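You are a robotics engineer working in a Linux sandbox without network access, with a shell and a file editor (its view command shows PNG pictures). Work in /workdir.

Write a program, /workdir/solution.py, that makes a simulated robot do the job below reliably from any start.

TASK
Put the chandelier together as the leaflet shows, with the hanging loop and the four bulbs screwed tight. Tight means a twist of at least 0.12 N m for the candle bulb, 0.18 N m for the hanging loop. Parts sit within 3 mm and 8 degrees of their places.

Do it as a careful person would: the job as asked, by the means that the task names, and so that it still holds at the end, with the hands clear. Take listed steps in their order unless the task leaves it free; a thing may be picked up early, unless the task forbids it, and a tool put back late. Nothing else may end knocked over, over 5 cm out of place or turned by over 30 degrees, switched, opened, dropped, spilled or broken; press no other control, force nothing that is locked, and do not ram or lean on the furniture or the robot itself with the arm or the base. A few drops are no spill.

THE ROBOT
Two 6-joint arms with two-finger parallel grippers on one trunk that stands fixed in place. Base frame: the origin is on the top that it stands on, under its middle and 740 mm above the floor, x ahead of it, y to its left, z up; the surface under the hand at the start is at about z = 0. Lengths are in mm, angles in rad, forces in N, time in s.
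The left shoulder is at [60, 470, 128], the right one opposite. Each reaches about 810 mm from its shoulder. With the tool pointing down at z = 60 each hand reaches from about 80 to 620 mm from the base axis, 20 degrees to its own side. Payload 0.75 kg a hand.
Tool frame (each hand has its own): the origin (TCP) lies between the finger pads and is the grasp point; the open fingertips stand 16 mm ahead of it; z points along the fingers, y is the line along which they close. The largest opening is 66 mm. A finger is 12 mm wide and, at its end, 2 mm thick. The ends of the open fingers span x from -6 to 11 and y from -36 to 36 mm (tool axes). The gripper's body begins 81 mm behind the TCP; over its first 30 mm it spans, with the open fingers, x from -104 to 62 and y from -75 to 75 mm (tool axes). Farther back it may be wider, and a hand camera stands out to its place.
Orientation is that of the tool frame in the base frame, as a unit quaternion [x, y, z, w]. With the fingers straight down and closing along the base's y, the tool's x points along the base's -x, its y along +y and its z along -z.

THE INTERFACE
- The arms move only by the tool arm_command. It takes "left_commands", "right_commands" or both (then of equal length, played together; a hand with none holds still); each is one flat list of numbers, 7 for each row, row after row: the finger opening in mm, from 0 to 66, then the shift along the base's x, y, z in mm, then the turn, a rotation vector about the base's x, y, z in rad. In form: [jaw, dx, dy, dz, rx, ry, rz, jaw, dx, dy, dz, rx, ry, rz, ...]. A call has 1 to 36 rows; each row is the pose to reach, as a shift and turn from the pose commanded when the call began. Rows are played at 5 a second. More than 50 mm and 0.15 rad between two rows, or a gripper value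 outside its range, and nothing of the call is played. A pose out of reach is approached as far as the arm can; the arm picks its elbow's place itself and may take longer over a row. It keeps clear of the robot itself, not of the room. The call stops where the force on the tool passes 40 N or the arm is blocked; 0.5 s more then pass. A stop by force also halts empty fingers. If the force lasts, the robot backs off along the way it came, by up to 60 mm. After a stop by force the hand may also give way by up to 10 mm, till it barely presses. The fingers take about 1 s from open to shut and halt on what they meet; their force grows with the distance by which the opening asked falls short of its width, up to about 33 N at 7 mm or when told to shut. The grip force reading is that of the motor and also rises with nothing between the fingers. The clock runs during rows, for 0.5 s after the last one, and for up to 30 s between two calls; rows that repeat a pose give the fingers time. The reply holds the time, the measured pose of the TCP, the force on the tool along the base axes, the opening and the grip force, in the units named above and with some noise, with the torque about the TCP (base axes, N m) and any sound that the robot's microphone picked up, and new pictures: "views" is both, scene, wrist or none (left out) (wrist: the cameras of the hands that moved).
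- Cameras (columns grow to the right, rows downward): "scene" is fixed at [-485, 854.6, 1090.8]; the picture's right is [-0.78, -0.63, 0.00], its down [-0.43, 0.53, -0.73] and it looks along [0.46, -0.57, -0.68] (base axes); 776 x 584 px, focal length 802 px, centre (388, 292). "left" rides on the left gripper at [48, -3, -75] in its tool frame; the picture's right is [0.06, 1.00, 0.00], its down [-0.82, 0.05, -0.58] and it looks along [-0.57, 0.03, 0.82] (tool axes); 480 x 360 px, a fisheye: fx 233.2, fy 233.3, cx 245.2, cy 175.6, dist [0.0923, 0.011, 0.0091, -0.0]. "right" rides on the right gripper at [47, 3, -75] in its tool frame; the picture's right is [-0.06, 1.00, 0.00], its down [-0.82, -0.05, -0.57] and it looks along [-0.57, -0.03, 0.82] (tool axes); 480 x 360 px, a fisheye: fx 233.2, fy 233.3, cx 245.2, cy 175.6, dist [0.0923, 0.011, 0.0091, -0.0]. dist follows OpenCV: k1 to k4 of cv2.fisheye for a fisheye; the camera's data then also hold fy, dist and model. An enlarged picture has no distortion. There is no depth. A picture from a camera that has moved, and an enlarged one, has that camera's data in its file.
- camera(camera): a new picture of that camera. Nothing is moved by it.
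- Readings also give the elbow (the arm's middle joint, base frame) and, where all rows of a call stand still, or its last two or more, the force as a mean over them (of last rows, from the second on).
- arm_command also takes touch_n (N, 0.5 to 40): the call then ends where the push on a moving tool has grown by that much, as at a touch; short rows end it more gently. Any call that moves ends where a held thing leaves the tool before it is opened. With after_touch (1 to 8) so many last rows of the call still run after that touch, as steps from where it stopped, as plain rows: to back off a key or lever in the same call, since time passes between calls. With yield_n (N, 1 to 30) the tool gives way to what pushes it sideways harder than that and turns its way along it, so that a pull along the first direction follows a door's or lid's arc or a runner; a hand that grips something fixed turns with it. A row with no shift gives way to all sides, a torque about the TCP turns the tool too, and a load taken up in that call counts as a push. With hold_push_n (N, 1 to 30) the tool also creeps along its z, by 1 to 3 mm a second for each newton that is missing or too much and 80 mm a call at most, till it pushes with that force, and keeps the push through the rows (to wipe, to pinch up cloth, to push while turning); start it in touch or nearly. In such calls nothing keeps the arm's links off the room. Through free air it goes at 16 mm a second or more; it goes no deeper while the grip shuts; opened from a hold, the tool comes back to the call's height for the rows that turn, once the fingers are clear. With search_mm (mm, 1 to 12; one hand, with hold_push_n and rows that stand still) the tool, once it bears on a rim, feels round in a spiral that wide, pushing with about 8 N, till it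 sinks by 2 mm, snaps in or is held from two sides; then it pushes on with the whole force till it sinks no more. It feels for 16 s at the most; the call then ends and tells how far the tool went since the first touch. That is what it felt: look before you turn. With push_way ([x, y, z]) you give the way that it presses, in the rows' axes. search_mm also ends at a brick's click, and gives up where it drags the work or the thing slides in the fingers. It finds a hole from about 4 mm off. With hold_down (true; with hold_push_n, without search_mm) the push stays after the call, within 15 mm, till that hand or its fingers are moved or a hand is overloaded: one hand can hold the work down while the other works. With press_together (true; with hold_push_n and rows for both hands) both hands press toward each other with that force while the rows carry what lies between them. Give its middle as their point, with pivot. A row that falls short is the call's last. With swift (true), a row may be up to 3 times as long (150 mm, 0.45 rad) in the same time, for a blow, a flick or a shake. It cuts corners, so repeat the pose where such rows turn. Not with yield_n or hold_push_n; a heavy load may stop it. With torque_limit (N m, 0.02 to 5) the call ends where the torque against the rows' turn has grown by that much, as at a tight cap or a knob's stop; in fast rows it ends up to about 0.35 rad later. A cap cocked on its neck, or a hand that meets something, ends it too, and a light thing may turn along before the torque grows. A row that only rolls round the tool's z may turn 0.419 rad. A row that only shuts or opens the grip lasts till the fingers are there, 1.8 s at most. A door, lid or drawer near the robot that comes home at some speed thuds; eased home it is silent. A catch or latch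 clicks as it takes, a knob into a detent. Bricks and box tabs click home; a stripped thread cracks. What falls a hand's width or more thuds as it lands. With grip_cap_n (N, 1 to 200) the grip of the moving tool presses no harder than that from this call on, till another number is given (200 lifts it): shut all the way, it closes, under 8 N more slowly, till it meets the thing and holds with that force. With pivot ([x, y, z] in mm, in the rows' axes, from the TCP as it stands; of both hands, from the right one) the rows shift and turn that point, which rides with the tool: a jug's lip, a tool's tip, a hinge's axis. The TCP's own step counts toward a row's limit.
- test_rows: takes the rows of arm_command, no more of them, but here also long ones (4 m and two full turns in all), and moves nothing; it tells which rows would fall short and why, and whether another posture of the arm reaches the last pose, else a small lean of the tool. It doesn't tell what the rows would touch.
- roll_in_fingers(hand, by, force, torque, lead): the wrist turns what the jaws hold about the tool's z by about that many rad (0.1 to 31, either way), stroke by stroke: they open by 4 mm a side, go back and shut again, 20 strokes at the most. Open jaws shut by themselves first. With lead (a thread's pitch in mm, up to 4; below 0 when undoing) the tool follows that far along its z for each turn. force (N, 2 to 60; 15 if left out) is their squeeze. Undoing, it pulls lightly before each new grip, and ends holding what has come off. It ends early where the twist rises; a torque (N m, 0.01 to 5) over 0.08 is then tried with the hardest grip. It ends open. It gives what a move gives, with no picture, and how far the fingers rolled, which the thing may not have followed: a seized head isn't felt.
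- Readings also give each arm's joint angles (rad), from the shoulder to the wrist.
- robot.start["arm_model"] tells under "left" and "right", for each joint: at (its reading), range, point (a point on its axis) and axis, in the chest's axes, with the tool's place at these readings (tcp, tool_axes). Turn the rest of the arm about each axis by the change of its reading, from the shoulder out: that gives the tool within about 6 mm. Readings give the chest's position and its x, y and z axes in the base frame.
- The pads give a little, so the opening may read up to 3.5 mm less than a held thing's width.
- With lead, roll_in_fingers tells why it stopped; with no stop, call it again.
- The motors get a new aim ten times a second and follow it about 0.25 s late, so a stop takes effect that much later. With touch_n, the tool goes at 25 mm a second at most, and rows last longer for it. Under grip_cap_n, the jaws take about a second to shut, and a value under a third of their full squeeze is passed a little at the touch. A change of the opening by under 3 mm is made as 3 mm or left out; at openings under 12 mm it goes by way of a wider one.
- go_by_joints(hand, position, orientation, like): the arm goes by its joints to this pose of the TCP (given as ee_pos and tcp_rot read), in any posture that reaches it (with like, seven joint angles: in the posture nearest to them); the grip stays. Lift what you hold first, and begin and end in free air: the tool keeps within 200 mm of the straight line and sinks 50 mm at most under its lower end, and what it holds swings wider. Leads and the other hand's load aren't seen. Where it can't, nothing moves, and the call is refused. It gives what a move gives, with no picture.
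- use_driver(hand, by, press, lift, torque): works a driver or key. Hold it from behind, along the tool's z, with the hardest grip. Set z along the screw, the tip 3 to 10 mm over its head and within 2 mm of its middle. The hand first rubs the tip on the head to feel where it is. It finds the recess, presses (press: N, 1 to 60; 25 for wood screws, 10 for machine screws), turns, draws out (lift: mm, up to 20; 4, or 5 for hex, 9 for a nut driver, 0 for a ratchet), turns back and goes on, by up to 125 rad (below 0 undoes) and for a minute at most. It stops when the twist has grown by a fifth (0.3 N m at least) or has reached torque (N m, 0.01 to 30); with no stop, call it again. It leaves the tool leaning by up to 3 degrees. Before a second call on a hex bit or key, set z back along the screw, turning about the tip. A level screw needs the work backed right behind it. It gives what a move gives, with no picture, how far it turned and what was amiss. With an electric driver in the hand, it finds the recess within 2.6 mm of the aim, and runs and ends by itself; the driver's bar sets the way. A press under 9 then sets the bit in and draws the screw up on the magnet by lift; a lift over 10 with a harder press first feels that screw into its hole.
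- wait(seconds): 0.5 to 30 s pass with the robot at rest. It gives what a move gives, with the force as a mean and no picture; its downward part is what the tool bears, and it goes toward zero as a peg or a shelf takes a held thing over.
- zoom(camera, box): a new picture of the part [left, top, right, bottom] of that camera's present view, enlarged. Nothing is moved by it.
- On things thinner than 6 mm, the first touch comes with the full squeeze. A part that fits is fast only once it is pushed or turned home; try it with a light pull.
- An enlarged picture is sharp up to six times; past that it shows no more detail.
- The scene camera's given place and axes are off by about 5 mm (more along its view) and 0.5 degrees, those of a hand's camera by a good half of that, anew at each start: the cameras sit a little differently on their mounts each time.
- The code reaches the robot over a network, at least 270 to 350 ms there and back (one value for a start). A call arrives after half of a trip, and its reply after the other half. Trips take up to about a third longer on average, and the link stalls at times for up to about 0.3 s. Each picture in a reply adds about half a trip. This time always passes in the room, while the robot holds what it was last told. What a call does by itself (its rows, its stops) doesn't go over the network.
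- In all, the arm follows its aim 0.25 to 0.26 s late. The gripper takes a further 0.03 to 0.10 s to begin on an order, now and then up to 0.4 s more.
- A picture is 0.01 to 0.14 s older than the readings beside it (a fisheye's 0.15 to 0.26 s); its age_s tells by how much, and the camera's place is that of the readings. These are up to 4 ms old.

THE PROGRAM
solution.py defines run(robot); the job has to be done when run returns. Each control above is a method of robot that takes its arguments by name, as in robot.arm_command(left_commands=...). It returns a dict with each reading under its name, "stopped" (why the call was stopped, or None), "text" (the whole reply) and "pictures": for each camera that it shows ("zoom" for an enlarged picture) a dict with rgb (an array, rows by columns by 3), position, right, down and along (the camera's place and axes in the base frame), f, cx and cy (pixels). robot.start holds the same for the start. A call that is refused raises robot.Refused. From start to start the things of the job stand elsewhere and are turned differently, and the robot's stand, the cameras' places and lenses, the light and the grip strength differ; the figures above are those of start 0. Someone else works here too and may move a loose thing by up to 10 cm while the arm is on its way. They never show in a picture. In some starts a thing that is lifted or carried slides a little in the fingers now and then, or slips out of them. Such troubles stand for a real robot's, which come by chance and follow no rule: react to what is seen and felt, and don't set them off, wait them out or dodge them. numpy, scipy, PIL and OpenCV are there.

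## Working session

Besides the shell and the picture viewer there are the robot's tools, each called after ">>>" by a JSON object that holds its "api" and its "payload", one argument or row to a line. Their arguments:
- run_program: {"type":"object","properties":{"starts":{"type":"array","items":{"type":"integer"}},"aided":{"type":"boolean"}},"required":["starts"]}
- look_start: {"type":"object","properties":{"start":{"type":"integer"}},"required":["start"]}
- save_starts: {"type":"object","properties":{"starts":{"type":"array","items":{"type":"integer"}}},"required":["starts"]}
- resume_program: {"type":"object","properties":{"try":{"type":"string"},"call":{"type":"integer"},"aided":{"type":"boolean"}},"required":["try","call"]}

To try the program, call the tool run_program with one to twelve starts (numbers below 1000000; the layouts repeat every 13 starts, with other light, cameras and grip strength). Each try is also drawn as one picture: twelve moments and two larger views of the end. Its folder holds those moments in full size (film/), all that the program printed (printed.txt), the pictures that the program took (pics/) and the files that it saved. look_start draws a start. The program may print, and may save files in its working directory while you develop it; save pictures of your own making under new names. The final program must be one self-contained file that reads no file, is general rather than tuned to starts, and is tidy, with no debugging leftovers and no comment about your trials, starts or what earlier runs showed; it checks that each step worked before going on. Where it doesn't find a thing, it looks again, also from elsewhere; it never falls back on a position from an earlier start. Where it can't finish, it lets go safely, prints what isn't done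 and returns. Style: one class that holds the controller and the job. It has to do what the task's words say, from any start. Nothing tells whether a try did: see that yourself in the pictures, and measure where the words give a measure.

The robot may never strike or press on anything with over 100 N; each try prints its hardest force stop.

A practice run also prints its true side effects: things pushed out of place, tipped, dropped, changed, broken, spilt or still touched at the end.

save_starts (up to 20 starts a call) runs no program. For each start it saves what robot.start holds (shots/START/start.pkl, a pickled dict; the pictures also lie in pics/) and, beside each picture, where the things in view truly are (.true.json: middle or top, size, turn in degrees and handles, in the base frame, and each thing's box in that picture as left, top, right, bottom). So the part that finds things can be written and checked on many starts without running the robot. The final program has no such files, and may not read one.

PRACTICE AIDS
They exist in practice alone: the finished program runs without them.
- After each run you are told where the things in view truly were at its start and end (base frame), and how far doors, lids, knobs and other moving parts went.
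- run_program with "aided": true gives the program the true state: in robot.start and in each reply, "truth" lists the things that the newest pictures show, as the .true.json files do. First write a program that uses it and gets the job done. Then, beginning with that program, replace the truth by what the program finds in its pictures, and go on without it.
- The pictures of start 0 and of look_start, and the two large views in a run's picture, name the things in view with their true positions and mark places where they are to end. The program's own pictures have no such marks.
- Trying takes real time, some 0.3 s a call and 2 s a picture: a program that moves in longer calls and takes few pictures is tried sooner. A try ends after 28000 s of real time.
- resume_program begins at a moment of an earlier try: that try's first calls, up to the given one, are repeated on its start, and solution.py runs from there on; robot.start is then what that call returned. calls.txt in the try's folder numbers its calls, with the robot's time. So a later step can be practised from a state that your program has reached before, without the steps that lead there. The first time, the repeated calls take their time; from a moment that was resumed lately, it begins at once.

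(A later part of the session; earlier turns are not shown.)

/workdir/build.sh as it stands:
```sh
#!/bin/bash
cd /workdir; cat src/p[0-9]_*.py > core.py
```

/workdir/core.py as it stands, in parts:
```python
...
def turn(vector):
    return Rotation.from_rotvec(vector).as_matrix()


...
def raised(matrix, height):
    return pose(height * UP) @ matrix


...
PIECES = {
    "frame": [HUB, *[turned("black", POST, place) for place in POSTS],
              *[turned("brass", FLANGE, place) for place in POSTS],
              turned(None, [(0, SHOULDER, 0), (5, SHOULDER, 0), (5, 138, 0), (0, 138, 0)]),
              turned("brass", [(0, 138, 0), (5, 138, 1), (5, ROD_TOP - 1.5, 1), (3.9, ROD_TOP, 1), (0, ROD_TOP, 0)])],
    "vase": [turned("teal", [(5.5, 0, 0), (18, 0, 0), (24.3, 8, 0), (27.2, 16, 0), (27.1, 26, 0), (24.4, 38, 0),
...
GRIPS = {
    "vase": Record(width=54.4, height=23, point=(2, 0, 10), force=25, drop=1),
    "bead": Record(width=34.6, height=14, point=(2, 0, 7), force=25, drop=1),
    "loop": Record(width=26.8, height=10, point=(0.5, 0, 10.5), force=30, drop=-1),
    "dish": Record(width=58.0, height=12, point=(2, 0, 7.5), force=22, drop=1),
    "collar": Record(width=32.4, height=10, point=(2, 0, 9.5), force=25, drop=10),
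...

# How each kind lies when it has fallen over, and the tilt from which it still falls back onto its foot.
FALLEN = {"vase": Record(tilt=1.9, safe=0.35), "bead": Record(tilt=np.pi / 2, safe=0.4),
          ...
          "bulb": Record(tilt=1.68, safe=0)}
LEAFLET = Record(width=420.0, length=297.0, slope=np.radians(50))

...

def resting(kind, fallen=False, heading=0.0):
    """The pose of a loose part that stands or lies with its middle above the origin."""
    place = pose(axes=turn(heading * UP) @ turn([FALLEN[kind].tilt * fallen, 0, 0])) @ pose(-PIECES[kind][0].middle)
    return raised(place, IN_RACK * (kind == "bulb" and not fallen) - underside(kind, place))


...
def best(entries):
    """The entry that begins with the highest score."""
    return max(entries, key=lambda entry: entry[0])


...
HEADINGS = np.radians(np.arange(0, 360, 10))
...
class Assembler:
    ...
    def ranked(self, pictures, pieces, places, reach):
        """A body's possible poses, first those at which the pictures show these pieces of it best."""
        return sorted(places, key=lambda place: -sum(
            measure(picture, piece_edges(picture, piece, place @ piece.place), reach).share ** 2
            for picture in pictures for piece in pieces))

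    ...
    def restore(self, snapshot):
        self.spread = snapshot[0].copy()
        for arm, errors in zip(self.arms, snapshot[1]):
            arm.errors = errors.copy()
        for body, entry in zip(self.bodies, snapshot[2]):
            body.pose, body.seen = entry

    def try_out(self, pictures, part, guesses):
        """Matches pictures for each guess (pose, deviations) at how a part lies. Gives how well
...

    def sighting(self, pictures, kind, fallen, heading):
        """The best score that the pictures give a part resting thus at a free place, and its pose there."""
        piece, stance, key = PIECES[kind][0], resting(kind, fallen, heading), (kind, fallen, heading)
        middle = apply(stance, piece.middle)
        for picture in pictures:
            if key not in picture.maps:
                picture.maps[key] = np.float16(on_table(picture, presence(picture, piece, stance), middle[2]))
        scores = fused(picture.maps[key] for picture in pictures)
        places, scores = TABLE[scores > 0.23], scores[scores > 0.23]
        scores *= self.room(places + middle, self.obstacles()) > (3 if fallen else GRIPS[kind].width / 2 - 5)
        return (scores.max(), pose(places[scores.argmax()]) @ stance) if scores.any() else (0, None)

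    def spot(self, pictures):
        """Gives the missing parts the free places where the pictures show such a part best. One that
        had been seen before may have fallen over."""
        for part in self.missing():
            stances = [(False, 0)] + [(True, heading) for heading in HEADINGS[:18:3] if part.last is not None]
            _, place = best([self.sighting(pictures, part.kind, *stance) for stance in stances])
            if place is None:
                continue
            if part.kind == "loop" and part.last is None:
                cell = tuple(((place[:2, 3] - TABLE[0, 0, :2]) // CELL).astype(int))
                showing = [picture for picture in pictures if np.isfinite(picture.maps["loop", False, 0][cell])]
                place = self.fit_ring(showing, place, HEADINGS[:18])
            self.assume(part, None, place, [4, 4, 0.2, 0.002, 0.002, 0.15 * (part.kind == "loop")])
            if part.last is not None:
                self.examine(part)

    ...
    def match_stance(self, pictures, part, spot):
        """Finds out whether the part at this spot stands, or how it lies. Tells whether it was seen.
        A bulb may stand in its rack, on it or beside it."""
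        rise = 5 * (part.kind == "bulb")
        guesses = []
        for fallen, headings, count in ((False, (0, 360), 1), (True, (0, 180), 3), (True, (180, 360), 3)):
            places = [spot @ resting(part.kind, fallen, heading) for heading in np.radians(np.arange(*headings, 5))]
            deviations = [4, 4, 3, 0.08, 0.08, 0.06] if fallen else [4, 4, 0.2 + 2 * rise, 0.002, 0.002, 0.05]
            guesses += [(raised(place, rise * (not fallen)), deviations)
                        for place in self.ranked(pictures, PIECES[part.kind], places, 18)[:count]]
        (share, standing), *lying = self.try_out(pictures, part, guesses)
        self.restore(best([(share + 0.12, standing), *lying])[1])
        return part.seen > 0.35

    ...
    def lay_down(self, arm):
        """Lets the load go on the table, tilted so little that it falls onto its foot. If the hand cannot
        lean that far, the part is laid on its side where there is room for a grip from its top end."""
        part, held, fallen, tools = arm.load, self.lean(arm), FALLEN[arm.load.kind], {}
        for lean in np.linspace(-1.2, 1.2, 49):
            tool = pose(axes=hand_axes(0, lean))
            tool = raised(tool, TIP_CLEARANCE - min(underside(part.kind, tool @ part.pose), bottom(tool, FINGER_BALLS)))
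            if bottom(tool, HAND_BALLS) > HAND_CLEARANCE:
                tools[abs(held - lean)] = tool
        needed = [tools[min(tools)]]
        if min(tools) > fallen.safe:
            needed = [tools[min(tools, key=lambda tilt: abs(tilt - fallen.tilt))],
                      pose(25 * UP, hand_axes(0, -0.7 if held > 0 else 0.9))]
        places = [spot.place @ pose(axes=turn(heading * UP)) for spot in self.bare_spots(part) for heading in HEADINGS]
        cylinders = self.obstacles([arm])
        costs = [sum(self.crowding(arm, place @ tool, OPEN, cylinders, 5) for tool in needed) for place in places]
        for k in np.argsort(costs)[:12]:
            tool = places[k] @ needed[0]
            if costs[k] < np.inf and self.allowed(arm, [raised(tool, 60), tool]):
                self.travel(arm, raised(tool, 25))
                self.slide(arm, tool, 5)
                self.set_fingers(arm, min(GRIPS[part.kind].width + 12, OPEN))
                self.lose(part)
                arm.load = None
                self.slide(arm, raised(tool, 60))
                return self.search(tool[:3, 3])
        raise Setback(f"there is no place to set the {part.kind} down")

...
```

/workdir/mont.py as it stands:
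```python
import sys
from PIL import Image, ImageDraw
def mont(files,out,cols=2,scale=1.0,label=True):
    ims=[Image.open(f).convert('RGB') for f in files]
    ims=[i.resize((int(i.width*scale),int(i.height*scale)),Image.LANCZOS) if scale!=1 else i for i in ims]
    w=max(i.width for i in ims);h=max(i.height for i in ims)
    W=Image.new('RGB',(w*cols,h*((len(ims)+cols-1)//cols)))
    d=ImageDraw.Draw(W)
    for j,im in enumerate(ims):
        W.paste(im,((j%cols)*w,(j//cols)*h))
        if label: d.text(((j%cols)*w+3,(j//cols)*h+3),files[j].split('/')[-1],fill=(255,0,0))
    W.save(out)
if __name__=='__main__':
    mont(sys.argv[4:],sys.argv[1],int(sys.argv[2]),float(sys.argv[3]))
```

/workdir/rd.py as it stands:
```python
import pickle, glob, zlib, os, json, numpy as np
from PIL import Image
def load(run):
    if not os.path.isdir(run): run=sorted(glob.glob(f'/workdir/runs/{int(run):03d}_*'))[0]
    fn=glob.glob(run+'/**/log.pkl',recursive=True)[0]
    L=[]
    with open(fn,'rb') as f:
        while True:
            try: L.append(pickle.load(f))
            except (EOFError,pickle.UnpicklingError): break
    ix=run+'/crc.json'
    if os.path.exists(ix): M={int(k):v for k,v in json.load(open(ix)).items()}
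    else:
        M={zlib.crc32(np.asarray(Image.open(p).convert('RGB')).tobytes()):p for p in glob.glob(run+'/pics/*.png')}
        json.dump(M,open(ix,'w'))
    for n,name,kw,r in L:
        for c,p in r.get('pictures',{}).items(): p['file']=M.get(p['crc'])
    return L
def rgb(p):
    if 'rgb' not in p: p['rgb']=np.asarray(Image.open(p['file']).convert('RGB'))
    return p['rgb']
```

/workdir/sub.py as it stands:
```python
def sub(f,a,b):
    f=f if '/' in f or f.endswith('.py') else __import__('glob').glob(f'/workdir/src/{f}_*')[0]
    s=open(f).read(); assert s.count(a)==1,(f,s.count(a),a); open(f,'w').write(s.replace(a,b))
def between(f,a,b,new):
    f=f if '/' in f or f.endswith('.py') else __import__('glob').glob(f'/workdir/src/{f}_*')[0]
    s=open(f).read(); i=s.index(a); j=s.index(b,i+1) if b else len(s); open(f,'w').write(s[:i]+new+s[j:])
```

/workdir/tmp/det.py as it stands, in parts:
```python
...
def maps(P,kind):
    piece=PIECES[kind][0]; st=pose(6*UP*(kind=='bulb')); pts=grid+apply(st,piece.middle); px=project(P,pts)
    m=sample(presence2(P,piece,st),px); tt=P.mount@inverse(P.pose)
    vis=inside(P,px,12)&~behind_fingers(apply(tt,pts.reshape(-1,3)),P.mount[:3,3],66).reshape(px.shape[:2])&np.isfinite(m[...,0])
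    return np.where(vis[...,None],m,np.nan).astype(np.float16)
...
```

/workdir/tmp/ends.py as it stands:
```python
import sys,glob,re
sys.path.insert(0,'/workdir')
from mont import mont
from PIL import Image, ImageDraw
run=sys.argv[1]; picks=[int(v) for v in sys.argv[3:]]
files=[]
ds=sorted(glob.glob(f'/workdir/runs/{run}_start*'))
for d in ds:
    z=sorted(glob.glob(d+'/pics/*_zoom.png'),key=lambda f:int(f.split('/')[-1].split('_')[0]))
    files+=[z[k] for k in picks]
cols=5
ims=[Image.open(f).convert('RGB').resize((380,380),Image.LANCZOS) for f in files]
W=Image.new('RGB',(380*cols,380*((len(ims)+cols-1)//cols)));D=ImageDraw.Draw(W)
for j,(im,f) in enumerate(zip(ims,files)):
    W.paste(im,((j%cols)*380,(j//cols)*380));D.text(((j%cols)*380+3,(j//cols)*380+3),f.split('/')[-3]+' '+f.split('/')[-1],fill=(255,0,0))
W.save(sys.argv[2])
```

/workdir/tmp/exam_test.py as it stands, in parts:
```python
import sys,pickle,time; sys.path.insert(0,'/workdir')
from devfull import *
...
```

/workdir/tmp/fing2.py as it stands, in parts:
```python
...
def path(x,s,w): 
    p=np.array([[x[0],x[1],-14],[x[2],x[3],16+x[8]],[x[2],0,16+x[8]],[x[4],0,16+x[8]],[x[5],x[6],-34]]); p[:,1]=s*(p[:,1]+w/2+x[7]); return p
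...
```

```bash
cd /workdir && cat > tmp/ed16.py <<'E'
import sys; sys.path.insert(0,'/workdir')
from sub import *
between('p2','# How each kind lies when it has fallen over','LEAFLET = Record','''# The tilts at which each kind lies when it has fallen over, and the one from which it still falls back onto its foot.
FALLEN = {"vase": Record(tilts=[1.9], safe=0.35), "bead": Record(tilts=[np.pi / 2], safe=0.4),
          "loop": Record(tilts=[1.8], safe=0.45), "dish": Record(tilts=[np.pi], safe=1.5),
          "collar": Record(tilts=[np.pi / 2], safe=0.6), "sleeve": Record(tilts=[np.pi / 2], safe=0.25),
          "bulb": Record(tilts=[1.68, 1.3], safe=0)}
''')
sub('p2','def resting(kind, fallen=False, heading=0.0):','def resting(kind, tilt, heading):')
sub('p2','turn([FALLEN[kind].tilt * fallen, 0, 0])','turn([tilt, 0, 0])')
sub('p2','(kind == "bulb" and not fallen)','(kind == "bulb" and tilt == 0)')
sub('p7','def sighting(self, pictures, kind, fallen, heading):','def sighting(self, pictures, kind, tilt, heading):')
sub('p7','resting(kind, fallen, heading), (kind, fallen, heading)','resting(kind, tilt, heading), (kind, tilt, heading)')
sub('p7','(3 if fallen else GRIPS','(3 if tilt else GRIPS')
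sub('p7','''            stances = [(False, 0)] + [(True, heading) for heading in HEADINGS[:18:3] if part.last is not None]
''','''            tilt = FALLEN[part.kind].tilts[0]
            stances = [(0, 0)] + [(tilt, heading) for heading in HEADINGS[:18:3] if part.last is not None]
''')
sub('p7','picture.maps["loop", False, 0]','picture.maps["loop", 0, 0]')
between('p7','        rise = 5 * (part.kind == "bulb")\n','        return part.seen > 0.35','''        def likeliest(tilt, headings):
            places = [spot @ resting(part.kind, tilt, heading) for heading in headings]
            return self.ranked(pictures, PIECES[part.kind], places, 18)

        rise, circle = 5 * (part.kind == "bulb"), np.radians(np.arange(0, 360, 5))
        guesses = [(raised(likeliest(0, circle)[0], rise), [4, 4, 0.2 + 2 * rise, 0.002, 0.002, 0.05])]
        guesses += [(place, [4, 4, 3, 0.08, 0.08, 0.06]) for tilt in FALLEN[part.kind].tilts
                    for half in np.split(circle, 2) for place in likeliest(tilt, half)[:3]]
        (share, standing), *lying = self.try_out(pictures, part, guesses)
        self.restore(best([(1.33 * share, standing), *lying])[1])
''')
sub('p9','abs(tilt - fallen.tilt))','abs(tilt - fallen.tilts[0]))')
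E
python3 tmp/ed16.py && ./build.sh && awk 'length>120' core.py | wc -l && python3 tmp/exam_test.py tmp/bulbcases.pkl tmp/a.png 2>&1 | tail -30 | cut -c1-150
```

```text
0
163/1062 bulb True 7s tilt 1.69 mid [ 350.2 -219.9   16.6] off [0.  2.1] 0.00 0.84 0.84 0.79 0.55 0.51 0.20 0.56 0.56 0.50 0.47 0.48 0.46
163/1168 bulb True 7s tilt 1.69 mid [ 350.5 -221.2   16.7] off [-1.6  0.8] 0.00 0.83 0.81 0.84 0.50 0.55 0.31 0.54 0.60 0.55 0.45 0.47 0.47
164/1061 bulb True 8s tilt 1.77 mid [ 344.  -228.4   16.7] off [ 8.2 -0.4] 0.00 0.85 0.90 0.61 0.37 0.35 0.62 0.44 0.46 0.60 0.55 0.54 0.46
164/1157 bulb True 9s tilt 1.68 mid [  80.2 -178.8   16.4] off [0.2 1. ] 0.00 0.53 0.47 0.45 0.91 0.91 0.91 0.43 0.45 0.43 0.60 0.55 0.52
164/1192 bulb True 8s tilt 1.68 mid [  79.6 -180.5   17.2] off [-0.3 -0.6] 0.00 0.48 0.54 0.39 0.90 0.91 0.90 0.40 0.44 0.44 0.55 0.60 0.55
166/1105 bulb True 10s tilt 1.67 mid [ 171.7 -234.1   16.6] off [-0.2 -0.1] 0.00 0.47 0.46 0.36 0.63 0.80 0.89 0.48 0.45 0.41 0.51 0.86 0.53
169/1048 bulb True 9s tilt 1.69 mid [ 180.3 -199.    17.1] off [-1.6  1. ] 0.00 0.48 0.42 0.42 0.91 0.92 0.91 0.54 0.43 0.44 0.92 0.50 0.92
173/1086 bulb True 9s tilt 1.30 mid [ 346.9 -219.7   18.1] off [11.1  4.3] 0.00 0.29 0.26 0.45 0.59 0.56 0.54 0.91 0.79 0.74 0.55 0.39 0.49
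173/1201 bulb True 7s tilt 1.30 mid [ 346.6 -220.6   17.4] off [4.7 3.4] 0.00 0.36 0.47 0.39 0.54 0.48 0.49 0.88 0.88 0.79 0.53 0.50 0.57
173/1242 bulb True 7s tilt 1.30 mid [ 347.5 -220.3   17.9] off [5.7 3.7] 0.00 0.36 0.53 0.43 0.37 0.48 0.43 0.90 0.90 0.79 0.52 0.53 0.56
173/1353 bulb True 9s tilt 1.68 mid [  95.2 -181.1   17.5] off [-2.8  1.1] 0.00 0.50 0.47 0.49 0.95 0.95 0.95 0.56 0.45 0.44 0.80 0.71 0.81
173/1379 bulb True 9s tilt 1.67 mid [  55.6 -165.6   18.1] off [-6.4 -3.8] 0.00 0.42 0.48 0.42 0.92 0.91 0.91 0.49 0.47 0.44 0.48 0.56 0.51
175/828 bulb True 9s tilt 1.79 mid [ 207.9 -245.3   17.4] off [-3.9  0.7] 0.00 0.41 0.42 0.41 0.87 0.88 0.87 0.52 0.43 0.51 0.52 0.51 0.52
178/733 bulb True 6s tilt 1.68 mid [ 266.9 -444.4   17.2] off [  4.9 -12.6] 0.00 0.92 0.92 0.55 0.46 0.45 0.40 0.25 0.23 0.25 0.58 0.57 0.59
178/1026 bulb True 5s tilt 1.67 mid [ 265.8 -444.8   16.5] off [ 1.6 -8.9] 0.00 0.91 0.91 0.92 0.46 0.47 0.44 0.25 0.67 0.24 0.58 0.55 0.57
179/760 bulb True 7s tilt 0.00 mid [ 268.  -348.7   70.8] off [-2.  -2.7] 0.88 0.00 0.00 0.06 0.10 0.09 0.09 0.00 0.00 0.02 0.07 0.00 0.07
```

```bash
cd /workdir && python3 tmp/exam_cases2.py tmp/othercases.pkl vase,bead,loop,dish,collar,sleeve 038_start173 038_start175 038_start178 037_start158 037_start163 037_start164 037_start166 037_start169 2>&1 | tail -3 && python3 tmp/exam_test.py tmp/othercases.pkl tmp/b.png 2>&1 | cut -c1-130
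```

```text
43
158/105 bead True 3s tilt 1.57 mid [  37.7 -209.6   16.6] off [1.7 0.4] 0.47 0.79 0.74 0.72 0.85 0.69 0.83
158/132 bead True 3s tilt 1.58 mid [ 378.9 -358.9   16.8] off [2.9 1.2] 0.49 0.83 0.80 0.78 0.88 0.90 0.91
158/158 bead True 3s tilt 0.00 mid [ 381.  -397.4   14. ] off [4.9 0.6] 0.79 0.79 0.80 0.81 0.82 0.82 0.71
158/453 dish True 6s tilt 3.12 mid [217.7 263.9  16.8] off [-0.3 -0.1] 0.22 0.40 0.40 0.40 0.40 0.40 0.40
158/481 dish True 6s tilt 0.00 mid [265.  355.    8.6] off [1. 1.] 0.64 0.43 0.43 0.43 0.43 0.43 0.43
158/562 collar True 3s tilt 1.58 mid [236.3 228.1  16.4] off [2.3 2. ] 0.29 0.92 0.90 0.85 0.86 0.95 0.88
158/695 collar True 3s tilt 0.00 mid [341.8 293.6   8.2] off [3.8 1.6] 0.69 0.37 0.31 0.46 0.43 0.52 0.44
158/869 sleeve True 5s tilt 0.00 mid [ 277.9 -115.4   25. ] off [1.9 2.6] 0.91 0.37 0.00 0.35 0.43 0.41 0.00
163/115 bead True 4s tilt 1.59 mid [  11.5 -246.8   17.1] off [1.5 3.2] 0.57 0.88 0.75 0.90 0.92 0.78 0.91
163/425 dish True 5s tilt 3.13 mid [  9.4 302.7   7.5] off [ 1.4 -1.3] 0.33 0.85 0.85 0.85 0.85 0.85 0.85
163/453 dish True 6s tilt 0.00 mid [  3.5 221.4   8.6] off [1.5 1.4] 0.68 0.35 0.35 0.35 0.35 0.35 0.35
163/535 collar True 4s tilt 1.58 mid [287.8 238.2  16. ] off [1.7 2.2] 0.26 0.68 0.75 0.73 0.76 0.78 0.74
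163/719 sleeve True 4s tilt 1.57 mid [  93.1 -216.7   12.4] off [ 1.  -0.7] 0.00 0.88 0.50 0.42 0.87 0.52 0.45
164/108 bead True 4s tilt 1.58 mid [  90.7 -242.9   16.5] off [2.7 1.1] 0.52 0.80 0.75 0.81 0.90 0.87 0.83
164/135 bead True 4s tilt 1.59 mid [  21.2 -137.9   16.5] off [1.2 2.1] 0.52 0.82 0.75 0.75 0.88 0.73 0.83
164/354 dish True 6s tilt 3.14 mid [246.6 297.4   7.8] off [2.6 1.4] 0.29 0.79 0.79 0.79 0.79 0.79 0.79
164/478 dish True 6s tilt 0.00 mid [176.2 283.6   8.6] off [0.2 1.6] 0.80 0.48 0.48 0.48 0.48 0.48 0.48
164/546 collar True 5s tilt 0.00 mid [365.1 294.3   7.9] off [1.1 2.3] 0.70 0.44 0.47 0.37 0.54 0.57 0.49
164/757 sleeve True 5s tilt 1.57 mid [ 133.  -295.8   12.6] off [1.  2.2] 0.10 0.91 0.91 0.91 0.92 0.92 0.92
166/146 loop True 5s tilt 1.83 mid [ -11.6 -279.2   14.3] off [0.4 0.8] 0.15 0.19 0.17 0.19 0.67 0.68 0.79
166/173 loop True 5s tilt 0.00 mid [  23.3 -265.7   10.1] off [1.3 2.3] 0.72 0.29 0.32 0.28 0.32 0.24 0.41
166/397 dish True 6s tilt 3.13 mid [135.1 264.8   7.4] off [3.1 0.8] 0.13 0.73 0.73 0.73 0.73 0.73 0.73
166/464 dish True 5s tilt 0.00 mid [399.4 398.9   8.6] off [3.4 0.9] 0.73 0.36 0.36 0.36 0.36 0.36 0.36
166/503 dish True 6s tilt 0.00 mid [396.8 396.9   8.6] off [2.8 0.9] 0.77 0.40 0.40 0.40 0.40 0.40 0.40
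166/584 collar True 5s tilt 0.00 mid [349.1 284.7   8.3] off [1.1 0.7] 0.66 0.41 0.44 0.39 0.32 0.35 0.31
166/778 sleeve True 3s tilt 0.00 mid [ 112.4 -294.4   24.9] off [0.4 1.6] 0.83 0.00 0.04 0.00 0.39 0.06 0.04
169/138 loop True 5s tilt 1.85 mid [  34.6 -324.    20.2] off [ 0.6 -2. ] 0.29 0.22 0.18 0.17 0.57 0.62 0.63
169/165 loop True 5s tilt 0.00 mid [ 371.  -360.8   10.1] off [3.  1.2] 0.71 0.30 0.27 0.29 0.19 0.19 0.19
169/357 dish True 6s tilt 3.14 mid [ 63.8 239.7   7. ] off [ 1.8 -0.3] 0.20 0.68 0.68 0.68 0.68 0.68 0.68
169/451 dish True 6s tilt 0.00 mid [ 45.8 233.    8.7] off [ 1.8 -1. ] 0.68 0.38 0.38 0.38 0.38 0.38 0.38
169/582 collar True 4s tilt 1.58 mid [248.1 212.6  15.9] off [2.1 2.5] 0.33 0.76 0.74 0.71 0.71 0.75 0.70
169/646 collar True 3s tilt 0.00 mid [340.2 339.9   8. ] off [0.2 1.9] 0.67 0.34 0.35 0.46 0.37 0.53 0.55
173/140 loop True 5s tilt 1.85 mid [  85.4 -310.8   16.3] off [ 5.4 -2.8] 0.16 0.21 0.22 0.14 0.79 0.80 0.81
173/184 loop True 5s tilt 1.83 mid [ 380.9 -405.4   13.2] off [ 0.9 -1.4] 0.20 0.87 0.19 0.22 0.88 0.77 0.87
173/213 loop True 6s tilt 0.00 mid [ 372.7 -400.9    9.8] off [0.7 1.1] 0.75 0.28 0.30 0.23 0.20 0.21 0.15
173/648 sleeve False 4s tilt 1.57 mid [ 186.  -422.1   13. ] off [0. 0.] 0.00 0.00 0.05 0.00 0.00 0.05 0.00
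173/662 sleeve True 5s tilt 1.58 mid [ 170.  -112.5   12.5] off [2.  1.5] 0.00 0.82 0.71 0.48 0.75 0.83 0.48
173/827 sleeve True 3s tilt 1.57 mid [  28.8 -206.    14.1] off [0.7 0. ] 0.26 0.87 0.68 0.73 0.87 0.67 0.44
175/100 bead True 4s tilt 0.00 mid [  66.5 -248.4   14.2] off [2.5 1.6] 0.86 0.82 0.76 0.78 0.74 0.87 0.81
175/675 sleeve True 5s tilt 1.56 mid [ 184.  -250.3   12.3] off [2.  1.6] 0.00 0.90 0.86 0.48 0.87 0.84 0.48
175/735 sleeve True 4s tilt 1.56 mid [  46.  -207.6   13.9] off [1.9 2.4] 0.27 0.93 0.92 0.50 0.93 0.92 0.51
178/103 bead True 4s tilt 0.00 mid [  77.2 -161.8   14.1] off [1.2 2.2] 0.73 0.77 0.77 0.76 0.85 0.82 0.85
178/649 sleeve True 3s tilt 0.00 mid [ 193.2 -360.8   25. ] off [1.2 1.2] 0.84 0.34 0.00 0.00 0.39 0.00 0.00
```

```bash
cd /workdir && cp core.py solution.py && cp core.py tmp/core040.py && python3 -c "import solution" && diff tmp/core039.py solution.py | grep -c '^[<>]'; free -m | head -2
```

```text
65
               total        used        free      shared  buff/cache   available
Mem:            3984         457        3216          13         602        3526
```

>>> {"api": "run_program", "payload": {
  "starts": [1010,1011,1012,1013,1014,1015,1016,1017,1018,1019],
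  "aided": false
}}

```text
start 1010: the program ran to its end; ended at 2527 s after 1013 calls; force stops 0; side effects: none; picture: runs/040_start1010/film.png
truly, at the start (base frame, mm): drip dish middle [10.0, 116.0, 9.0], turned -95.0 degrees; candle collar middle [250.0, 192.0, 8.0], turned -120.0 degrees; candle sleeve middle [133.0, -180.0, 25.0], turned -72.0 degrees; drip dish middle [45.0, 327.0, 9.0], turned -71.0 degrees; candle collar middle [232.0, 300.0, 8.0], turned -80.0 degrees; candle sleeve middle [155.0, -129.0, 25.0], turned -120.0 degrees; drip dish middle [123.0, 192.0, 9.0], turned -105.0 degrees; candle collar middle [337.0, 317.0, 8.0], turned -98.0 degrees; candle sleeve middle [116.0, -274.0, 25.0], turned -107.0 degrees; drip dish middle [152.0, 304.0, 9.0], turned -83.0 degrees; candle collar middle [184.0, 447.0, 8.0], turned -100.0 degrees; candle sleeve middle [217.0, -344.0, 25.0], turned -106.0 degrees; center vase middle [64.0, -161.0, 34.0], turned -111.0 degrees; neck bead middle [42.0, -281.0, 14.0], turned -113.0 degrees; candle bulb middle [270.0, -166.0, 50.0], turned -90.0 degrees; candle bulb middle [270.0, -232.0, 50.0], turned -90.0 degrees
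truly, at the end (base frame, mm): drip dish middle [105.0, 127.0, 51.0], turned -80.0 degrees; candle collar middle [90.0, -49.0, 53.0], turned 136.0 degrees; candle sleeve middle [281.0, 112.0, 86.0], turned -45.0 degrees; drip dish middle [266.0, -63.0, 51.0], turned 107.0 degrees; candle collar middle [106.0, 128.0, 53.0], turned -50.0 degrees; candle sleeve middle [106.0, 127.0, 86.0], turned -159.0 degrees; drip dish middle [281.0, 113.0, 51.0], turned -22.0 degrees; candle collar middle [282.0, 112.0, 53.0], turned -67.0 degrees; candle sleeve middle [90.0, -48.0, 86.0], turned -174.0 degrees; drip dish middle [91.0, -48.0, 51.0], turned -57.0 degrees; candle collar middle [267.0, -63.0, 53.0], turned -5.0 degrees; candle sleeve middle [266.0, -63.0, 86.0], turned -62.0 degrees; center vase middle [186.0, 32.0, 76.0], turned -56.0 degrees; neck bead middle [186.0, 32.0, 124.0], turned -48.0 degrees; candle bulb middle [266.0, -64.0, 142.0], turned -100.0 degrees; candle bulb middle [90.0, -49.0, 142.0], turned -151.0 degrees
The loop is screwed home with 0.37 N m.
The bulb is screwed home with 0.30 N m.
The bulb is screwed home with 0.26 N m.
The bulb is screwed home with 0.36 N m.
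The bulb is screwed home with 0.37 N m.
The chandelier is put together.

start 1011: the program ran to its end; ended at 2695 s after 1025 calls; force stops 0; side effects: none; picture: runs/040_start1011/film.png
truly, at the start (base frame, mm): drip dish middle [45.0, 194.0, 9.0], turned -121.0 degrees; candle collar middle [298.0, 184.0, 8.0], turned -111.0 degrees; candle sleeve middle [215.0, -147.0, 25.0], turned -90.0 degrees; drip dish middle [77.0, 281.0, 9.0], turned -84.0 degrees; candle collar middle [365.0, 278.0, 8.0], turned -89.0 degrees; candle sleeve middle [169.0, -142.0, 25.0], turned -59.0 degrees; drip dish middle [171.0, 214.0, 9.0], turned -88.0 degrees; candle collar middle [263.0, 278.0, 8.0], turned -96.0 degrees; candle sleeve middle [203.0, -211.0, 25.0], turned -78.0 degrees; drip dish middle [171.0, 368.0, 9.0], turned -62.0 degrees; candle collar middle [246.0, 369.0, 8.0], turned -67.0 degrees; candle sleeve middle [130.0, -284.0, 25.0], turned -126.0 degrees; center vase middle [100.0, -149.0, 34.0], turned -83.0 degrees; neck bead middle [73.0, -218.0, 14.0], turned -71.0 degrees; candle bulb middle [270.0, -166.0, 50.0], turned -90.0 degrees; candle bulb middle [270.0, -232.0, 50.0], turned -90.0 degrees
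truly, at the end (base frame, mm): drip dish middle [98.0, 122.0, 51.0], turned -54.0 degrees; candle collar middle [268.0, -62.0, 53.0], turned -66.0 degrees; candle sleeve middle [268.0, -61.0, 86.0], turned -29.0 degrees; drip dish middle [90.0, -54.0, 51.0], turned 84.0 degrees; candle collar middle [274.0, 115.0, 53.0], turned -43.0 degrees; candle sleeve middle [91.0, -53.0, 86.0], turned -55.0 degrees; drip dish middle [275.0, 115.0, 51.0], turned 11.0 degrees; candle collar middle [98.0, 122.0, 53.0], turned -62.0 degrees; candle sleeve middle [98.0, 122.0, 86.0], turned -21.0 degrees; drip dish middle [268.0, -61.0, 51.0], turned 134.0 degrees; candle collar middle [90.0, -54.0, 53.0], turned 59.0 degrees; candle sleeve middle [275.0, 115.0, 86.0], turned -20.0 degrees; center vase middle [183.0, 30.0, 76.0], turned -57.0 degrees; neck bead middle [184.0, 30.0, 124.0], turned -168.0 degrees; candle bulb middle [268.0, -61.0, 142.0], turned -89.0 degrees; candle bulb middle [91.0, -54.0, 142.0], turned -154.0 degrees
The loop is screwed home with 0.42 N m.
Setback: the left arm was stopped: out of reach.
The bulb is screwed home with 0.24 N m.
The bulb is screwed home with 0.21 N m.
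The bulb is screwed home with 0.35 N m.
The bulb is screwed home with 0.22 N m.
The chandelier is put together.

start 1012: the program ran to its end; ended at 2583 s after 986 calls; force stops 0; side effects: none; picture: runs/040_start1012/film.png
truly, at the start (base frame, mm): drip dish middle [8.0, 234.0, 9.0], turned -76.0 degrees; candle collar middle [350.0, 135.0, 8.0], turned -83.0 degrees; candle sleeve middle [217.0, -166.0, 25.0], turned -78.0 degrees; drip dish middle [11.0, 323.0, 9.0], turned -83.0 degrees; candle collar middle [207.0, 340.0, 8.0], turned -87.0 degrees; candle sleeve middle [192.0, -105.0, 25.0], turned -81.0 degrees; drip dish middle [181.0, 224.0, 9.0], turned -61.0 degrees; candle collar middle [269.0, 299.0, 8.0], turned -60.0 degrees; candle sleeve middle [185.0, -307.0, 25.0], turned -64.0 degrees; drip dish middle [138.0, 342.0, 9.0], turned -82.0 degrees; candle collar middle [344.0, 341.0, 8.0], turned -66.0 degrees; candle sleeve middle [199.0, -392.0, 25.0], turned -78.0 degrees; center vase middle [54.0, -170.0, 34.0], turned -103.0 degrees; neck bead middle [114.0, -249.0, 14.0], turned -119.0 degrees; candle bulb middle [270.0, -166.0, 50.0], turned -90.0 degrees; candle bulb middle [270.0, -232.0, 50.0], turned -90.0 degrees
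truly, at the end (base frame, mm): drip dish middle [113.0, 133.0, 51.0], turned 164.0 degrees; candle collar middle [81.0, -40.0, 53.0], turned -98.0 degrees; candle sleeve middle [81.0, -39.0, 86.0], turned -74.0 degrees; drip dish middle [80.0, -39.0, 51.0], turned 8.0 degrees; candle collar middle [254.0, -72.0, 53.0], turned 5.0 degrees; candle sleeve middle [287.0, 102.0, 86.0], turned -92.0 degrees; drip dish middle [286.0, 101.0, 51.0], turned 29.0 degrees; candle collar middle [113.0, 134.0, 53.0], turned -39.0 degrees; candle sleeve middle [113.0, 134.0, 86.0], turned 29.0 degrees; drip dish middle [254.0, -71.0, 51.0], turned 37.0 degrees; candle collar middle [287.0, 102.0, 53.0], turned -36.0 degrees; candle sleeve middle [254.0, -72.0, 86.0], turned -116.0 degrees; center vase middle [184.0, 31.0, 76.0], turned -151.0 degrees; neck bead middle [184.0, 32.0, 124.0], turned -60.0 degrees; candle bulb middle [254.0, -72.0, 142.0], turned -101.0 degrees; candle bulb middle [81.0, -40.0, 142.0], turned -153.0 degrees
The loop is screwed home with 0.35 N m.
Setback: the collar is not where it was expected.
The bulb is screwed home with 0.38 N m.
The bulb is screwed home with 0.23 N m.
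The bulb is screwed home with 0.40 N m.
The bulb is screwed home with 0.22 N m.
The chandelier is put together.

start 1013: the program ran to its end; ended at 2394 s after 945 calls; force stops 0; side effects: none; picture: runs/040_start1013/film.png
truly, at the start (base frame, mm): drip dish middle [70.0, 188.0, 9.0], turned -98.0 degrees; candle collar middle [305.0, 234.0, 8.0], turned -97.0 degrees; candle sleeve middle [159.0, -122.0, 25.0], turned -96.0 degrees; drip dish middle [66.0, 321.0, 9.0], turned -118.0 degrees; candle collar middle [294.0, 297.0, 8.0], turned -86.0 degrees; candle sleeve middle [221.0, -256.0, 25.0], turned -90.0 degrees; drip dish middle [188.0, 215.0, 9.0], turned -86.0 degrees; candle collar middle [261.0, 363.0, 8.0], turned -101.0 degrees; candle sleeve middle [163.0, -214.0, 25.0], turned -55.0 degrees; drip dish middle [160.0, 337.0, 9.0], turned -117.0 degrees; candle collar middle [313.0, 366.0, 8.0], turned -87.0 degrees; candle sleeve middle [197.0, -364.0, 25.0], turned -53.0 degrees; center vase middle [92.0, -128.0, 34.0], turned -112.0 degrees; neck bead middle [131.0, -266.0, 14.0], turned -90.0 degrees; candle bulb middle [270.0, -166.0, 50.0], turned -90.0 degrees; candle bulb middle [270.0, -232.0, 50.0], turned -90.0 degrees
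truly, at the end (base frame, mm): drip dish middle [101.0, 124.0, 51.0], turned -91.0 degrees; candle collar middle [277.0, 114.0, 53.0], turned -25.0 degrees; candle sleeve middle [278.0, 114.0, 86.0], turned -82.0 degrees; drip dish middle [268.0, -63.0, 51.0], turned 35.0 degrees; candle collar middle [102.0, 124.0, 53.0], turned -24.0 degrees; candle sleeve middle [268.0, -61.0, 86.0], turned -45.0 degrees; drip dish middle [278.0, 114.0, 51.0], turned 12.0 degrees; candle collar middle [268.0, -62.0, 53.0], turned -46.0 degrees; candle sleeve middle [101.0, 124.0, 86.0], turned 0.0 degrees; drip dish middle [91.0, -51.0, 51.0], turned -74.0 degrees; candle collar middle [91.0, -52.0, 53.0], turned 127.0 degrees; candle sleeve middle [92.0, -51.0, 86.0], turned -48.0 degrees; center vase middle [185.0, 32.0, 76.0], turned -84.0 degrees; neck bead middle [185.0, 32.0, 124.0], turned -95.0 degrees; candle bulb middle [268.0, -62.0, 142.0], turned -100.0 degrees; candle bulb middle [91.0, -52.0, 142.0], turned -148.0 degrees
The loop is screwed home with 0.34 N m.
The bulb is screwed home with 0.23 N m.
The bulb is screwed home with 0.24 N m.
The bulb is screwed home with 0.21 N m.
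The bulb is screwed home with 0.47 N m.
The chandelier is put together.

start 1014: the program ran to its end; ended at 2535 s after 978 calls; force stops 0; side effects: none; picture: runs/040_start1014/film.png
truly, at the start (base frame, mm): drip dish middle [6.0, 237.0, 9.0], turned -91.0 degrees; candle collar middle [268.0, 233.0, 8.0], turned -97.0 degrees; candle sleeve middle [184.0, -143.0, 25.0], turned -89.0 degrees; drip dish middle [91.0, 329.0, 9.0], turned -71.0 degrees; candle collar middle [361.0, 284.0, 8.0], turned -70.0 degrees; candle sleeve middle [199.0, -206.0, 25.0], turned -102.0 degrees; drip dish middle [190.0, 251.0, 9.0], turned -89.0 degrees; candle collar middle [294.0, 308.0, 8.0], turned -88.0 degrees; candle sleeve middle [214.0, -276.0, 25.0], turned -71.0 degrees; drip dish middle [111.0, 226.0, 9.0], turned -100.0 degrees; candle collar middle [323.0, 437.0, 8.0], turned -75.0 degrees; candle sleeve middle [177.0, -390.0, 25.0], turned -122.0 degrees; center vase middle [106.0, -148.0, 34.0], turned -65.0 degrees; neck bead middle [131.0, -305.0, 14.0], turned -86.0 degrees; candle bulb middle [270.0, -166.0, 50.0], turned -90.0 degrees; candle bulb middle [270.0, -232.0, 50.0], turned -90.0 degrees
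truly, at the end (base frame, mm): drip dish middle [282.0, 108.0, 51.0], turned 52.0 degrees; candle collar middle [87.0, -48.0, 53.0], turned 133.0 degrees; candle sleeve middle [283.0, 108.0, 86.0], turned -76.0 degrees; drip dish middle [263.0, -68.0, 51.0], turned 89.0 degrees; candle collar middle [263.0, -67.0, 53.0], turned -48.0 degrees; candle sleeve middle [107.0, 127.0, 86.0], turned -38.0 degrees; drip dish middle [107.0, 128.0, 51.0], turned -125.0 degrees; candle collar middle [107.0, 127.0, 53.0], turned -104.0 degrees; candle sleeve middle [87.0, -48.0, 86.0], turned 83.0 degrees; drip dish middle [88.0, -48.0, 51.0], turned -118.0 degrees; candle collar middle [282.0, 108.0, 53.0], turned -64.0 degrees; candle sleeve middle [263.0, -67.0, 86.0], turned -180.0 degrees; center vase middle [185.0, 30.0, 76.0], turned -40.0 degrees; neck bead middle [185.0, 31.0, 124.0], turned 109.0 degrees; candle bulb middle [263.0, -67.0, 142.0], turned 20.0 degrees; candle bulb middle [87.0, -48.0, 142.0], turned -153.0 degrees
The loop is screwed home with 0.37 N m.
The bulb is screwed home with 0.25 N m.
The bulb is screwed home with 0.24 N m.
The bulb is screwed home with 0.23 N m.
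The bulb is screwed home with 0.33 N m.
The chandelier is put together.

start 1015: the program ran to its end; ended at 2601 s after 993 calls; force stops 0; side effects: none; picture: runs/040_start1015/film.png
truly, at the start (base frame, mm): drip dish middle [42.0, 186.0, 9.0], turned -96.0 degrees; candle collar middle [231.0, 196.0, 8.0], turned -91.0 degrees; candle sleeve middle [144.0, -113.0, 25.0], turned -72.0 degrees; drip dish middle [47.0, 288.0, 9.0], turned -87.0 degrees; candle collar middle [258.0, 275.0, 8.0], turned -93.0 degrees; candle sleeve middle [220.0, -194.0, 25.0], turned -55.0 degrees; drip dish middle [171.0, 212.0, 9.0], turned -88.0 degrees; candle collar middle [279.0, 348.0, 8.0], turned -101.0 degrees; candle sleeve middle [168.0, -262.0, 25.0], turned -64.0 degrees; drip dish middle [174.0, 316.0, 9.0], turned -82.0 degrees; candle collar middle [220.0, 409.0, 8.0], turned -79.0 degrees; candle sleeve middle [156.0, -346.0, 25.0], turned -64.0 degrees; center vase middle [44.0, -185.0, 34.0], turned -112.0 degrees; neck bead middle [103.0, -287.0, 14.0], turned -111.0 degrees; candle bulb middle [270.0, -166.0, 50.0], turned -90.0 degrees; candle bulb middle [270.0, -232.0, 50.0], turned -90.0 degrees
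truly, at the end (base frame, mm): drip dish middle [104.0, 126.0, 51.0], turned -41.0 degrees; candle collar middle [89.0, -50.0, 53.0], turned 165.0 degrees; candle sleeve middle [280.0, 110.0, 86.0], turned -124.0 degrees; drip dish middle [266.0, -66.0, 51.0], turned -177.0 degrees; candle collar middle [280.0, 110.0, 53.0], turned -17.0 degrees; candle sleeve middle [265.0, -65.0, 86.0], turned -9.0 degrees; drip dish middle [280.0, 110.0, 51.0], turned -55.0 degrees; candle collar middle [105.0, 125.0, 53.0], turned -86.0 degrees; candle sleeve middle [105.0, 125.0, 86.0], turned 14.0 degrees; drip dish middle [89.0, -50.0, 51.0], turned -52.0 degrees; candle collar middle [266.0, -66.0, 53.0], turned 1.0 degrees; candle sleeve middle [90.0, -50.0, 86.0], turned -138.0 degrees; center vase middle [185.0, 30.0, 76.0], turned -98.0 degrees; neck bead middle [184.0, 30.0, 124.0], turned -16.0 degrees; candle bulb middle [266.0, -66.0, 142.0], turned -99.0 degrees; candle bulb middle [89.0, -51.0, 142.0], turned -152.0 degrees
Setback: the bead is not where it was expected.
The loop is screwed home with 0.36 N m.
The bulb is screwed home with 0.34 N m.
The bulb is screwed home with 0.24 N m.
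The bulb is screwed home with 0.37 N m.
The bulb is screwed home with 0.33 N m.
The chandelier is put together.

start 1016: the program ran to its end; ended at 2542 s after 949 calls; force stops 0; side effects: none; picture: runs/040_start1016/film.png
truly, at the start (base frame, mm): drip dish middle [14.0, 169.0, 9.0], turned -124.0 degrees; candle collar middle [303.0, 212.0, 8.0], turned -51.0 degrees; candle sleeve middle [286.0, -116.0, 25.0], turned -65.0 degrees; drip dish middle [-14.0, 275.0, 9.0], turned -93.0 degrees; candle collar middle [350.0, 281.0, 8.0], turned -86.0 degrees; candle sleeve middle [124.0, -105.0, 25.0], turned -102.0 degrees; drip dish middle [163.0, 186.0, 9.0], turned -89.0 degrees; candle collar middle [243.0, 243.0, 8.0], turned -61.0 degrees; candle sleeve middle [128.0, -327.0, 25.0], turned -80.0 degrees; drip dish middle [165.0, 297.0, 9.0], turned -62.0 degrees; candle collar middle [396.0, 404.0, 8.0], turned -113.0 degrees; candle sleeve middle [192.0, -284.0, 25.0], turned -81.0 degrees; center vase middle [18.0, -109.0, 34.0], turned -106.0 degrees; neck bead middle [76.0, -204.0, 14.0], turned -91.0 degrees; candle bulb middle [270.0, -166.0, 50.0], turned -90.0 degrees; candle bulb middle [270.0, -232.0, 50.0], turned -90.0 degrees
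truly, at the end (base frame, mm): drip dish middle [280.0, 112.0, 51.0], turned -40.0 degrees; candle collar middle [268.0, -63.0, 53.0], turned -45.0 degrees; candle sleeve middle [268.0, -64.0, 86.0], turned -100.0 degrees; drip dish middle [93.0, -52.0, 51.0], turned 161.0 degrees; candle collar middle [93.0, -53.0, 53.0], turned -163.0 degrees; candle sleeve middle [93.0, -52.0, 86.0], turned 163.0 degrees; drip dish middle [104.0, 124.0, 51.0], turned -35.0 degrees; candle collar middle [104.0, 125.0, 53.0], turned -48.0 degrees; candle sleeve middle [104.0, 124.0, 86.0], turned 46.0 degrees; drip dish middle [269.0, -64.0, 51.0], turned 53.0 degrees; candle collar middle [280.0, 111.0, 53.0], turned -100.0 degrees; candle sleeve middle [281.0, 112.0, 86.0], turned 26.0 degrees; center vase middle [187.0, 29.0, 76.0], turned -90.0 degrees; neck bead middle [187.0, 29.0, 124.0], turned 164.0 degrees; candle bulb middle [269.0, -64.0, 142.0], turned 30.0 degrees; candle bulb middle [92.0, -52.0, 142.0], turned -153.0 degrees
The loop is screwed home with 0.38 N m.
The bulb is screwed home with 0.23 N m.
The bulb is screwed home with 0.28 N m.
The bulb is screwed home with 0.23 N m.
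The bulb is screwed home with 0.39 N m.
The chandelier is put together.

start 1017: the program ran to its end; ended at 2483 s after 977 calls; force stops 0; side effects: none; picture: runs/040_start1017/film.png
truly, at the start (base frame, mm): drip dish middle [48.0, 238.0, 9.0], turned -92.0 degrees; candle collar middle [288.0, 191.0, 8.0], turned -68.0 degrees; candle sleeve middle [169.0, -153.0, 25.0], turned -80.0 degrees; drip dish middle [82.0, 334.0, 9.0], turned -88.0 degrees; candle collar middle [275.0, 262.0, 8.0], turned -75.0 degrees; candle sleeve middle [210.0, -225.0, 25.0], turned -87.0 degrees; drip dish middle [201.0, 225.0, 9.0], turned -100.0 degrees; candle collar middle [325.0, 377.0, 8.0], turned -67.0 degrees; candle sleeve middle [131.0, -336.0, 25.0], turned -104.0 degrees; drip dish middle [195.0, 325.0, 9.0], turned -55.0 degrees; candle collar middle [260.0, 428.0, 8.0], turned -52.0 degrees; candle sleeve middle [207.0, -348.0, 25.0], turned -76.0 degrees; center vase middle [84.0, -137.0, 34.0], turned -111.0 degrees; neck bead middle [104.0, -246.0, 14.0], turned -103.0 degrees; candle bulb middle [270.0, -166.0, 50.0], turned -90.0 degrees; candle bulb middle [270.0, -232.0, 50.0], turned -90.0 degrees
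truly, at the end (base frame, mm): drip dish middle [282.0, 109.0, 51.0], turned 33.0 degrees; candle collar middle [87.0, -46.0, 53.0], turned -146.0 degrees; candle sleeve middle [283.0, 109.0, 86.0], turned -55.0 degrees; drip dish middle [264.0, -65.0, 51.0], turned 80.0 degrees; candle collar middle [107.0, 129.0, 53.0], turned -29.0 degrees; candle sleeve middle [107.0, 129.0, 86.0], turned -33.0 degrees; drip dish middle [107.0, 130.0, 51.0], turned -105.0 degrees; candle collar middle [283.0, 110.0, 53.0], turned -40.0 degrees; candle sleeve middle [88.0, -46.0, 86.0], turned -161.0 degrees; drip dish middle [88.0, -46.0, 51.0], turned -50.0 degrees; candle collar middle [264.0, -66.0, 53.0], turned 3.0 degrees; candle sleeve middle [263.0, -65.0, 86.0], turned -30.0 degrees; center vase middle [185.0, 32.0, 76.0], turned -87.0 degrees; neck bead middle [186.0, 32.0, 124.0], turned -38.0 degrees; candle bulb middle [263.0, -66.0, 142.0], turned -102.0 degrees; candle bulb middle [88.0, -46.0, 142.0], turned -148.0 degrees
The loop is screwed home with 0.40 N m.
The bulb is screwed home with 0.36 N m.
The bulb is screwed home with 0.25 N m.
The bulb is screwed home with 0.22 N m.
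The bulb is screwed home with 0.24 N m.
The chandelier is put together.

start 1018: the program ran to its end; ended at 2558 s after 981 calls; force stops 0; side effects: none; picture: runs/040_start1018/film.png
truly, at the start (base frame, mm): drip dish middle [56.0, 216.0, 9.0], turned -76.0 degrees; candle collar middle [274.0, 168.0, 8.0], turned -90.0 degrees; candle sleeve middle [79.0, -137.0, 25.0], turned -122.0 degrees; drip dish middle [81.0, 316.0, 9.0], turned -65.0 degrees; candle collar middle [270.0, 289.0, 8.0], turned -90.0 degrees; candle sleeve middle [260.0, -111.0, 25.0], turned -62.0 degrees; drip dish middle [183.0, 201.0, 9.0], turned -81.0 degrees; candle collar middle [285.0, 349.0, 8.0], turned -96.0 degrees; candle sleeve middle [73.0, -278.0, 25.0], turned -69.0 degrees; drip dish middle [203.0, 311.0, 9.0], turned -80.0 degrees; candle collar middle [312.0, 454.0, 8.0], turned -63.0 degrees; candle sleeve middle [178.0, -400.0, 25.0], turned -60.0 degrees; center vase middle [8.0, -121.0, 34.0], turned -119.0 degrees; neck bead middle [8.0, -273.0, 14.0], turned -72.0 degrees; candle bulb middle [270.0, -166.0, 50.0], turned -90.0 degrees; candle bulb middle [270.0, -232.0, 50.0], turned -90.0 degrees
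truly, at the end (base frame, mm): drip dish middle [104.0, 122.0, 51.0], turned -178.0 degrees; candle collar middle [270.0, -62.0, 53.0], turned -118.0 degrees; candle sleeve middle [279.0, 113.0, 86.0], turned -117.0 degrees; drip dish middle [271.0, -62.0, 51.0], turned 79.0 degrees; candle collar middle [104.0, 123.0, 53.0], turned 5.0 degrees; candle sleeve middle [270.0, -62.0, 86.0], turned -104.0 degrees; drip dish middle [279.0, 114.0, 51.0], turned 16.0 degrees; candle collar middle [94.0, -53.0, 53.0], turned 155.0 degrees; candle sleeve middle [103.0, 123.0, 86.0], turned 146.0 degrees; drip dish middle [94.0, -53.0, 51.0], turned -50.0 degrees; candle collar middle [280.0, 113.0, 53.0], turned -60.0 degrees; candle sleeve middle [95.0, -53.0, 86.0], turned -96.0 degrees; center vase middle [186.0, 30.0, 76.0], turned -82.0 degrees; neck bead middle [187.0, 30.0, 124.0], turned -15.0 degrees; candle bulb middle [271.0, -62.0, 142.0], turned -82.0 degrees; candle bulb middle [94.0, -53.0, 142.0], turned -141.0 degrees
The loop is screwed home with 0.37 N m.
The bulb is screwed home with 0.25 N m.
The bulb is screwed home with 0.34 N m.
The bulb is screwed home with 0.25 N m.
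The bulb is screwed home with 0.24 N m.
The chandelier is put together.

start 1019: the program ran to its end; ended at 2812 s after 1073 calls; force stops 0; side effects: none; picture: runs/040_start1019/film.png
truly, at the start (base frame, mm): drip dish middle [58.0, 203.0, 9.0], turned -76.0 degrees; candle collar middle [241.0, 234.0, 8.0], turned -119.0 degrees; candle sleeve middle [200.0, -154.0, 25.0], turned -104.0 degrees; drip dish middle [42.0, 301.0, 9.0], turned -100.0 degrees; candle collar middle [288.0, 291.0, 8.0], turned -91.0 degrees; candle sleeve middle [201.0, -256.0, 25.0], turned -87.0 degrees; drip dish middle [141.0, 189.0, 9.0], turned -101.0 degrees; candle collar middle [218.0, 328.0, 8.0], turned -81.0 degrees; candle sleeve middle [90.0, -242.0, 25.0], turned -101.0 degrees; drip dish middle [154.0, 350.0, 9.0], turned -85.0 degrees; candle collar middle [263.0, 411.0, 8.0], turned -60.0 degrees; candle sleeve middle [157.0, -256.0, 25.0], turned -92.0 degrees; center vase middle [34.0, -149.0, 34.0], turned -62.0 degrees; neck bead middle [107.0, -126.0, 14.0], turned -90.0 degrees; candle bulb middle [270.0, -166.0, 50.0], turned -90.0 degrees; candle bulb middle [270.0, -232.0, 50.0], turned -90.0 degrees
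truly, at the end (base frame, mm): drip dish middle [276.0, 113.0, 51.0], turned -30.0 degrees; candle collar middle [277.0, 112.0, 53.0], turned 6.0 degrees; candle sleeve middle [276.0, 112.0, 86.0], turned -95.0 degrees; drip dish middle [88.0, -52.0, 51.0], turned 62.0 degrees; candle collar middle [100.0, 124.0, 53.0], turned -104.0 degrees; candle sleeve middle [265.0, -63.0, 86.0], turned -52.0 degrees; drip dish middle [100.0, 124.0, 51.0], turned -45.0 degrees; candle collar middle [89.0, -52.0, 53.0], turned 90.0 degrees; candle sleeve middle [100.0, 124.0, 86.0], turned -44.0 degrees; drip dish middle [265.0, -63.0, 51.0], turned 117.0 degrees; candle collar middle [265.0, -63.0, 53.0], turned 7.0 degrees; candle sleeve middle [89.0, -52.0, 86.0], turned -87.0 degrees; center vase middle [183.0, 30.0, 76.0], turned -35.0 degrees; neck bead middle [183.0, 30.0, 124.0], turned -123.0 degrees; candle bulb middle [265.0, -64.0, 142.0], turned -99.0 degrees; candle bulb middle [88.0, -52.0, 142.0], turned -143.0 degrees
The loop is screwed home with 0.39 N m.
Setback: the dish has slipped out of the fingers.
Setback: the dish has slipped out of the fingers.
Setback: the collar has turned in the fingers.
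The bulb is screwed home with 0.36 N m.
The bulb is screwed home with 0.34 N m.
The bulb is screwed home with 0.24 N m.
The bulb is screwed home with 0.33 N m.
The chandelier is put together.
```

```bash
cd /workdir; python3 tmp/ends.py 040 tmp/a.png -3; for s in 1011 1012 1015 1019; do echo $s; grep -n wait runs/040_start$s/calls.txt | tr '\n' ';'; echo; done
```

```text
1011
358:358 918.4 s wait;1023:1023 2686.0 s wait;1024:1024 2687.4 s wait;
1012
364:364 942.8 s wait;984:984 2574.3 s wait;985:985 2575.7 s wait;
1015
83:83 240.1 s wait;991:991 2592.3 s wait;992:992 2593.7 s wait;
1019
248:248 685.8 s wait;357:357 967.1 s wait;524:524 1366.9 s wait;1071:1071 2803.8 s wait;1072:1072 2805.1 s wait;
```

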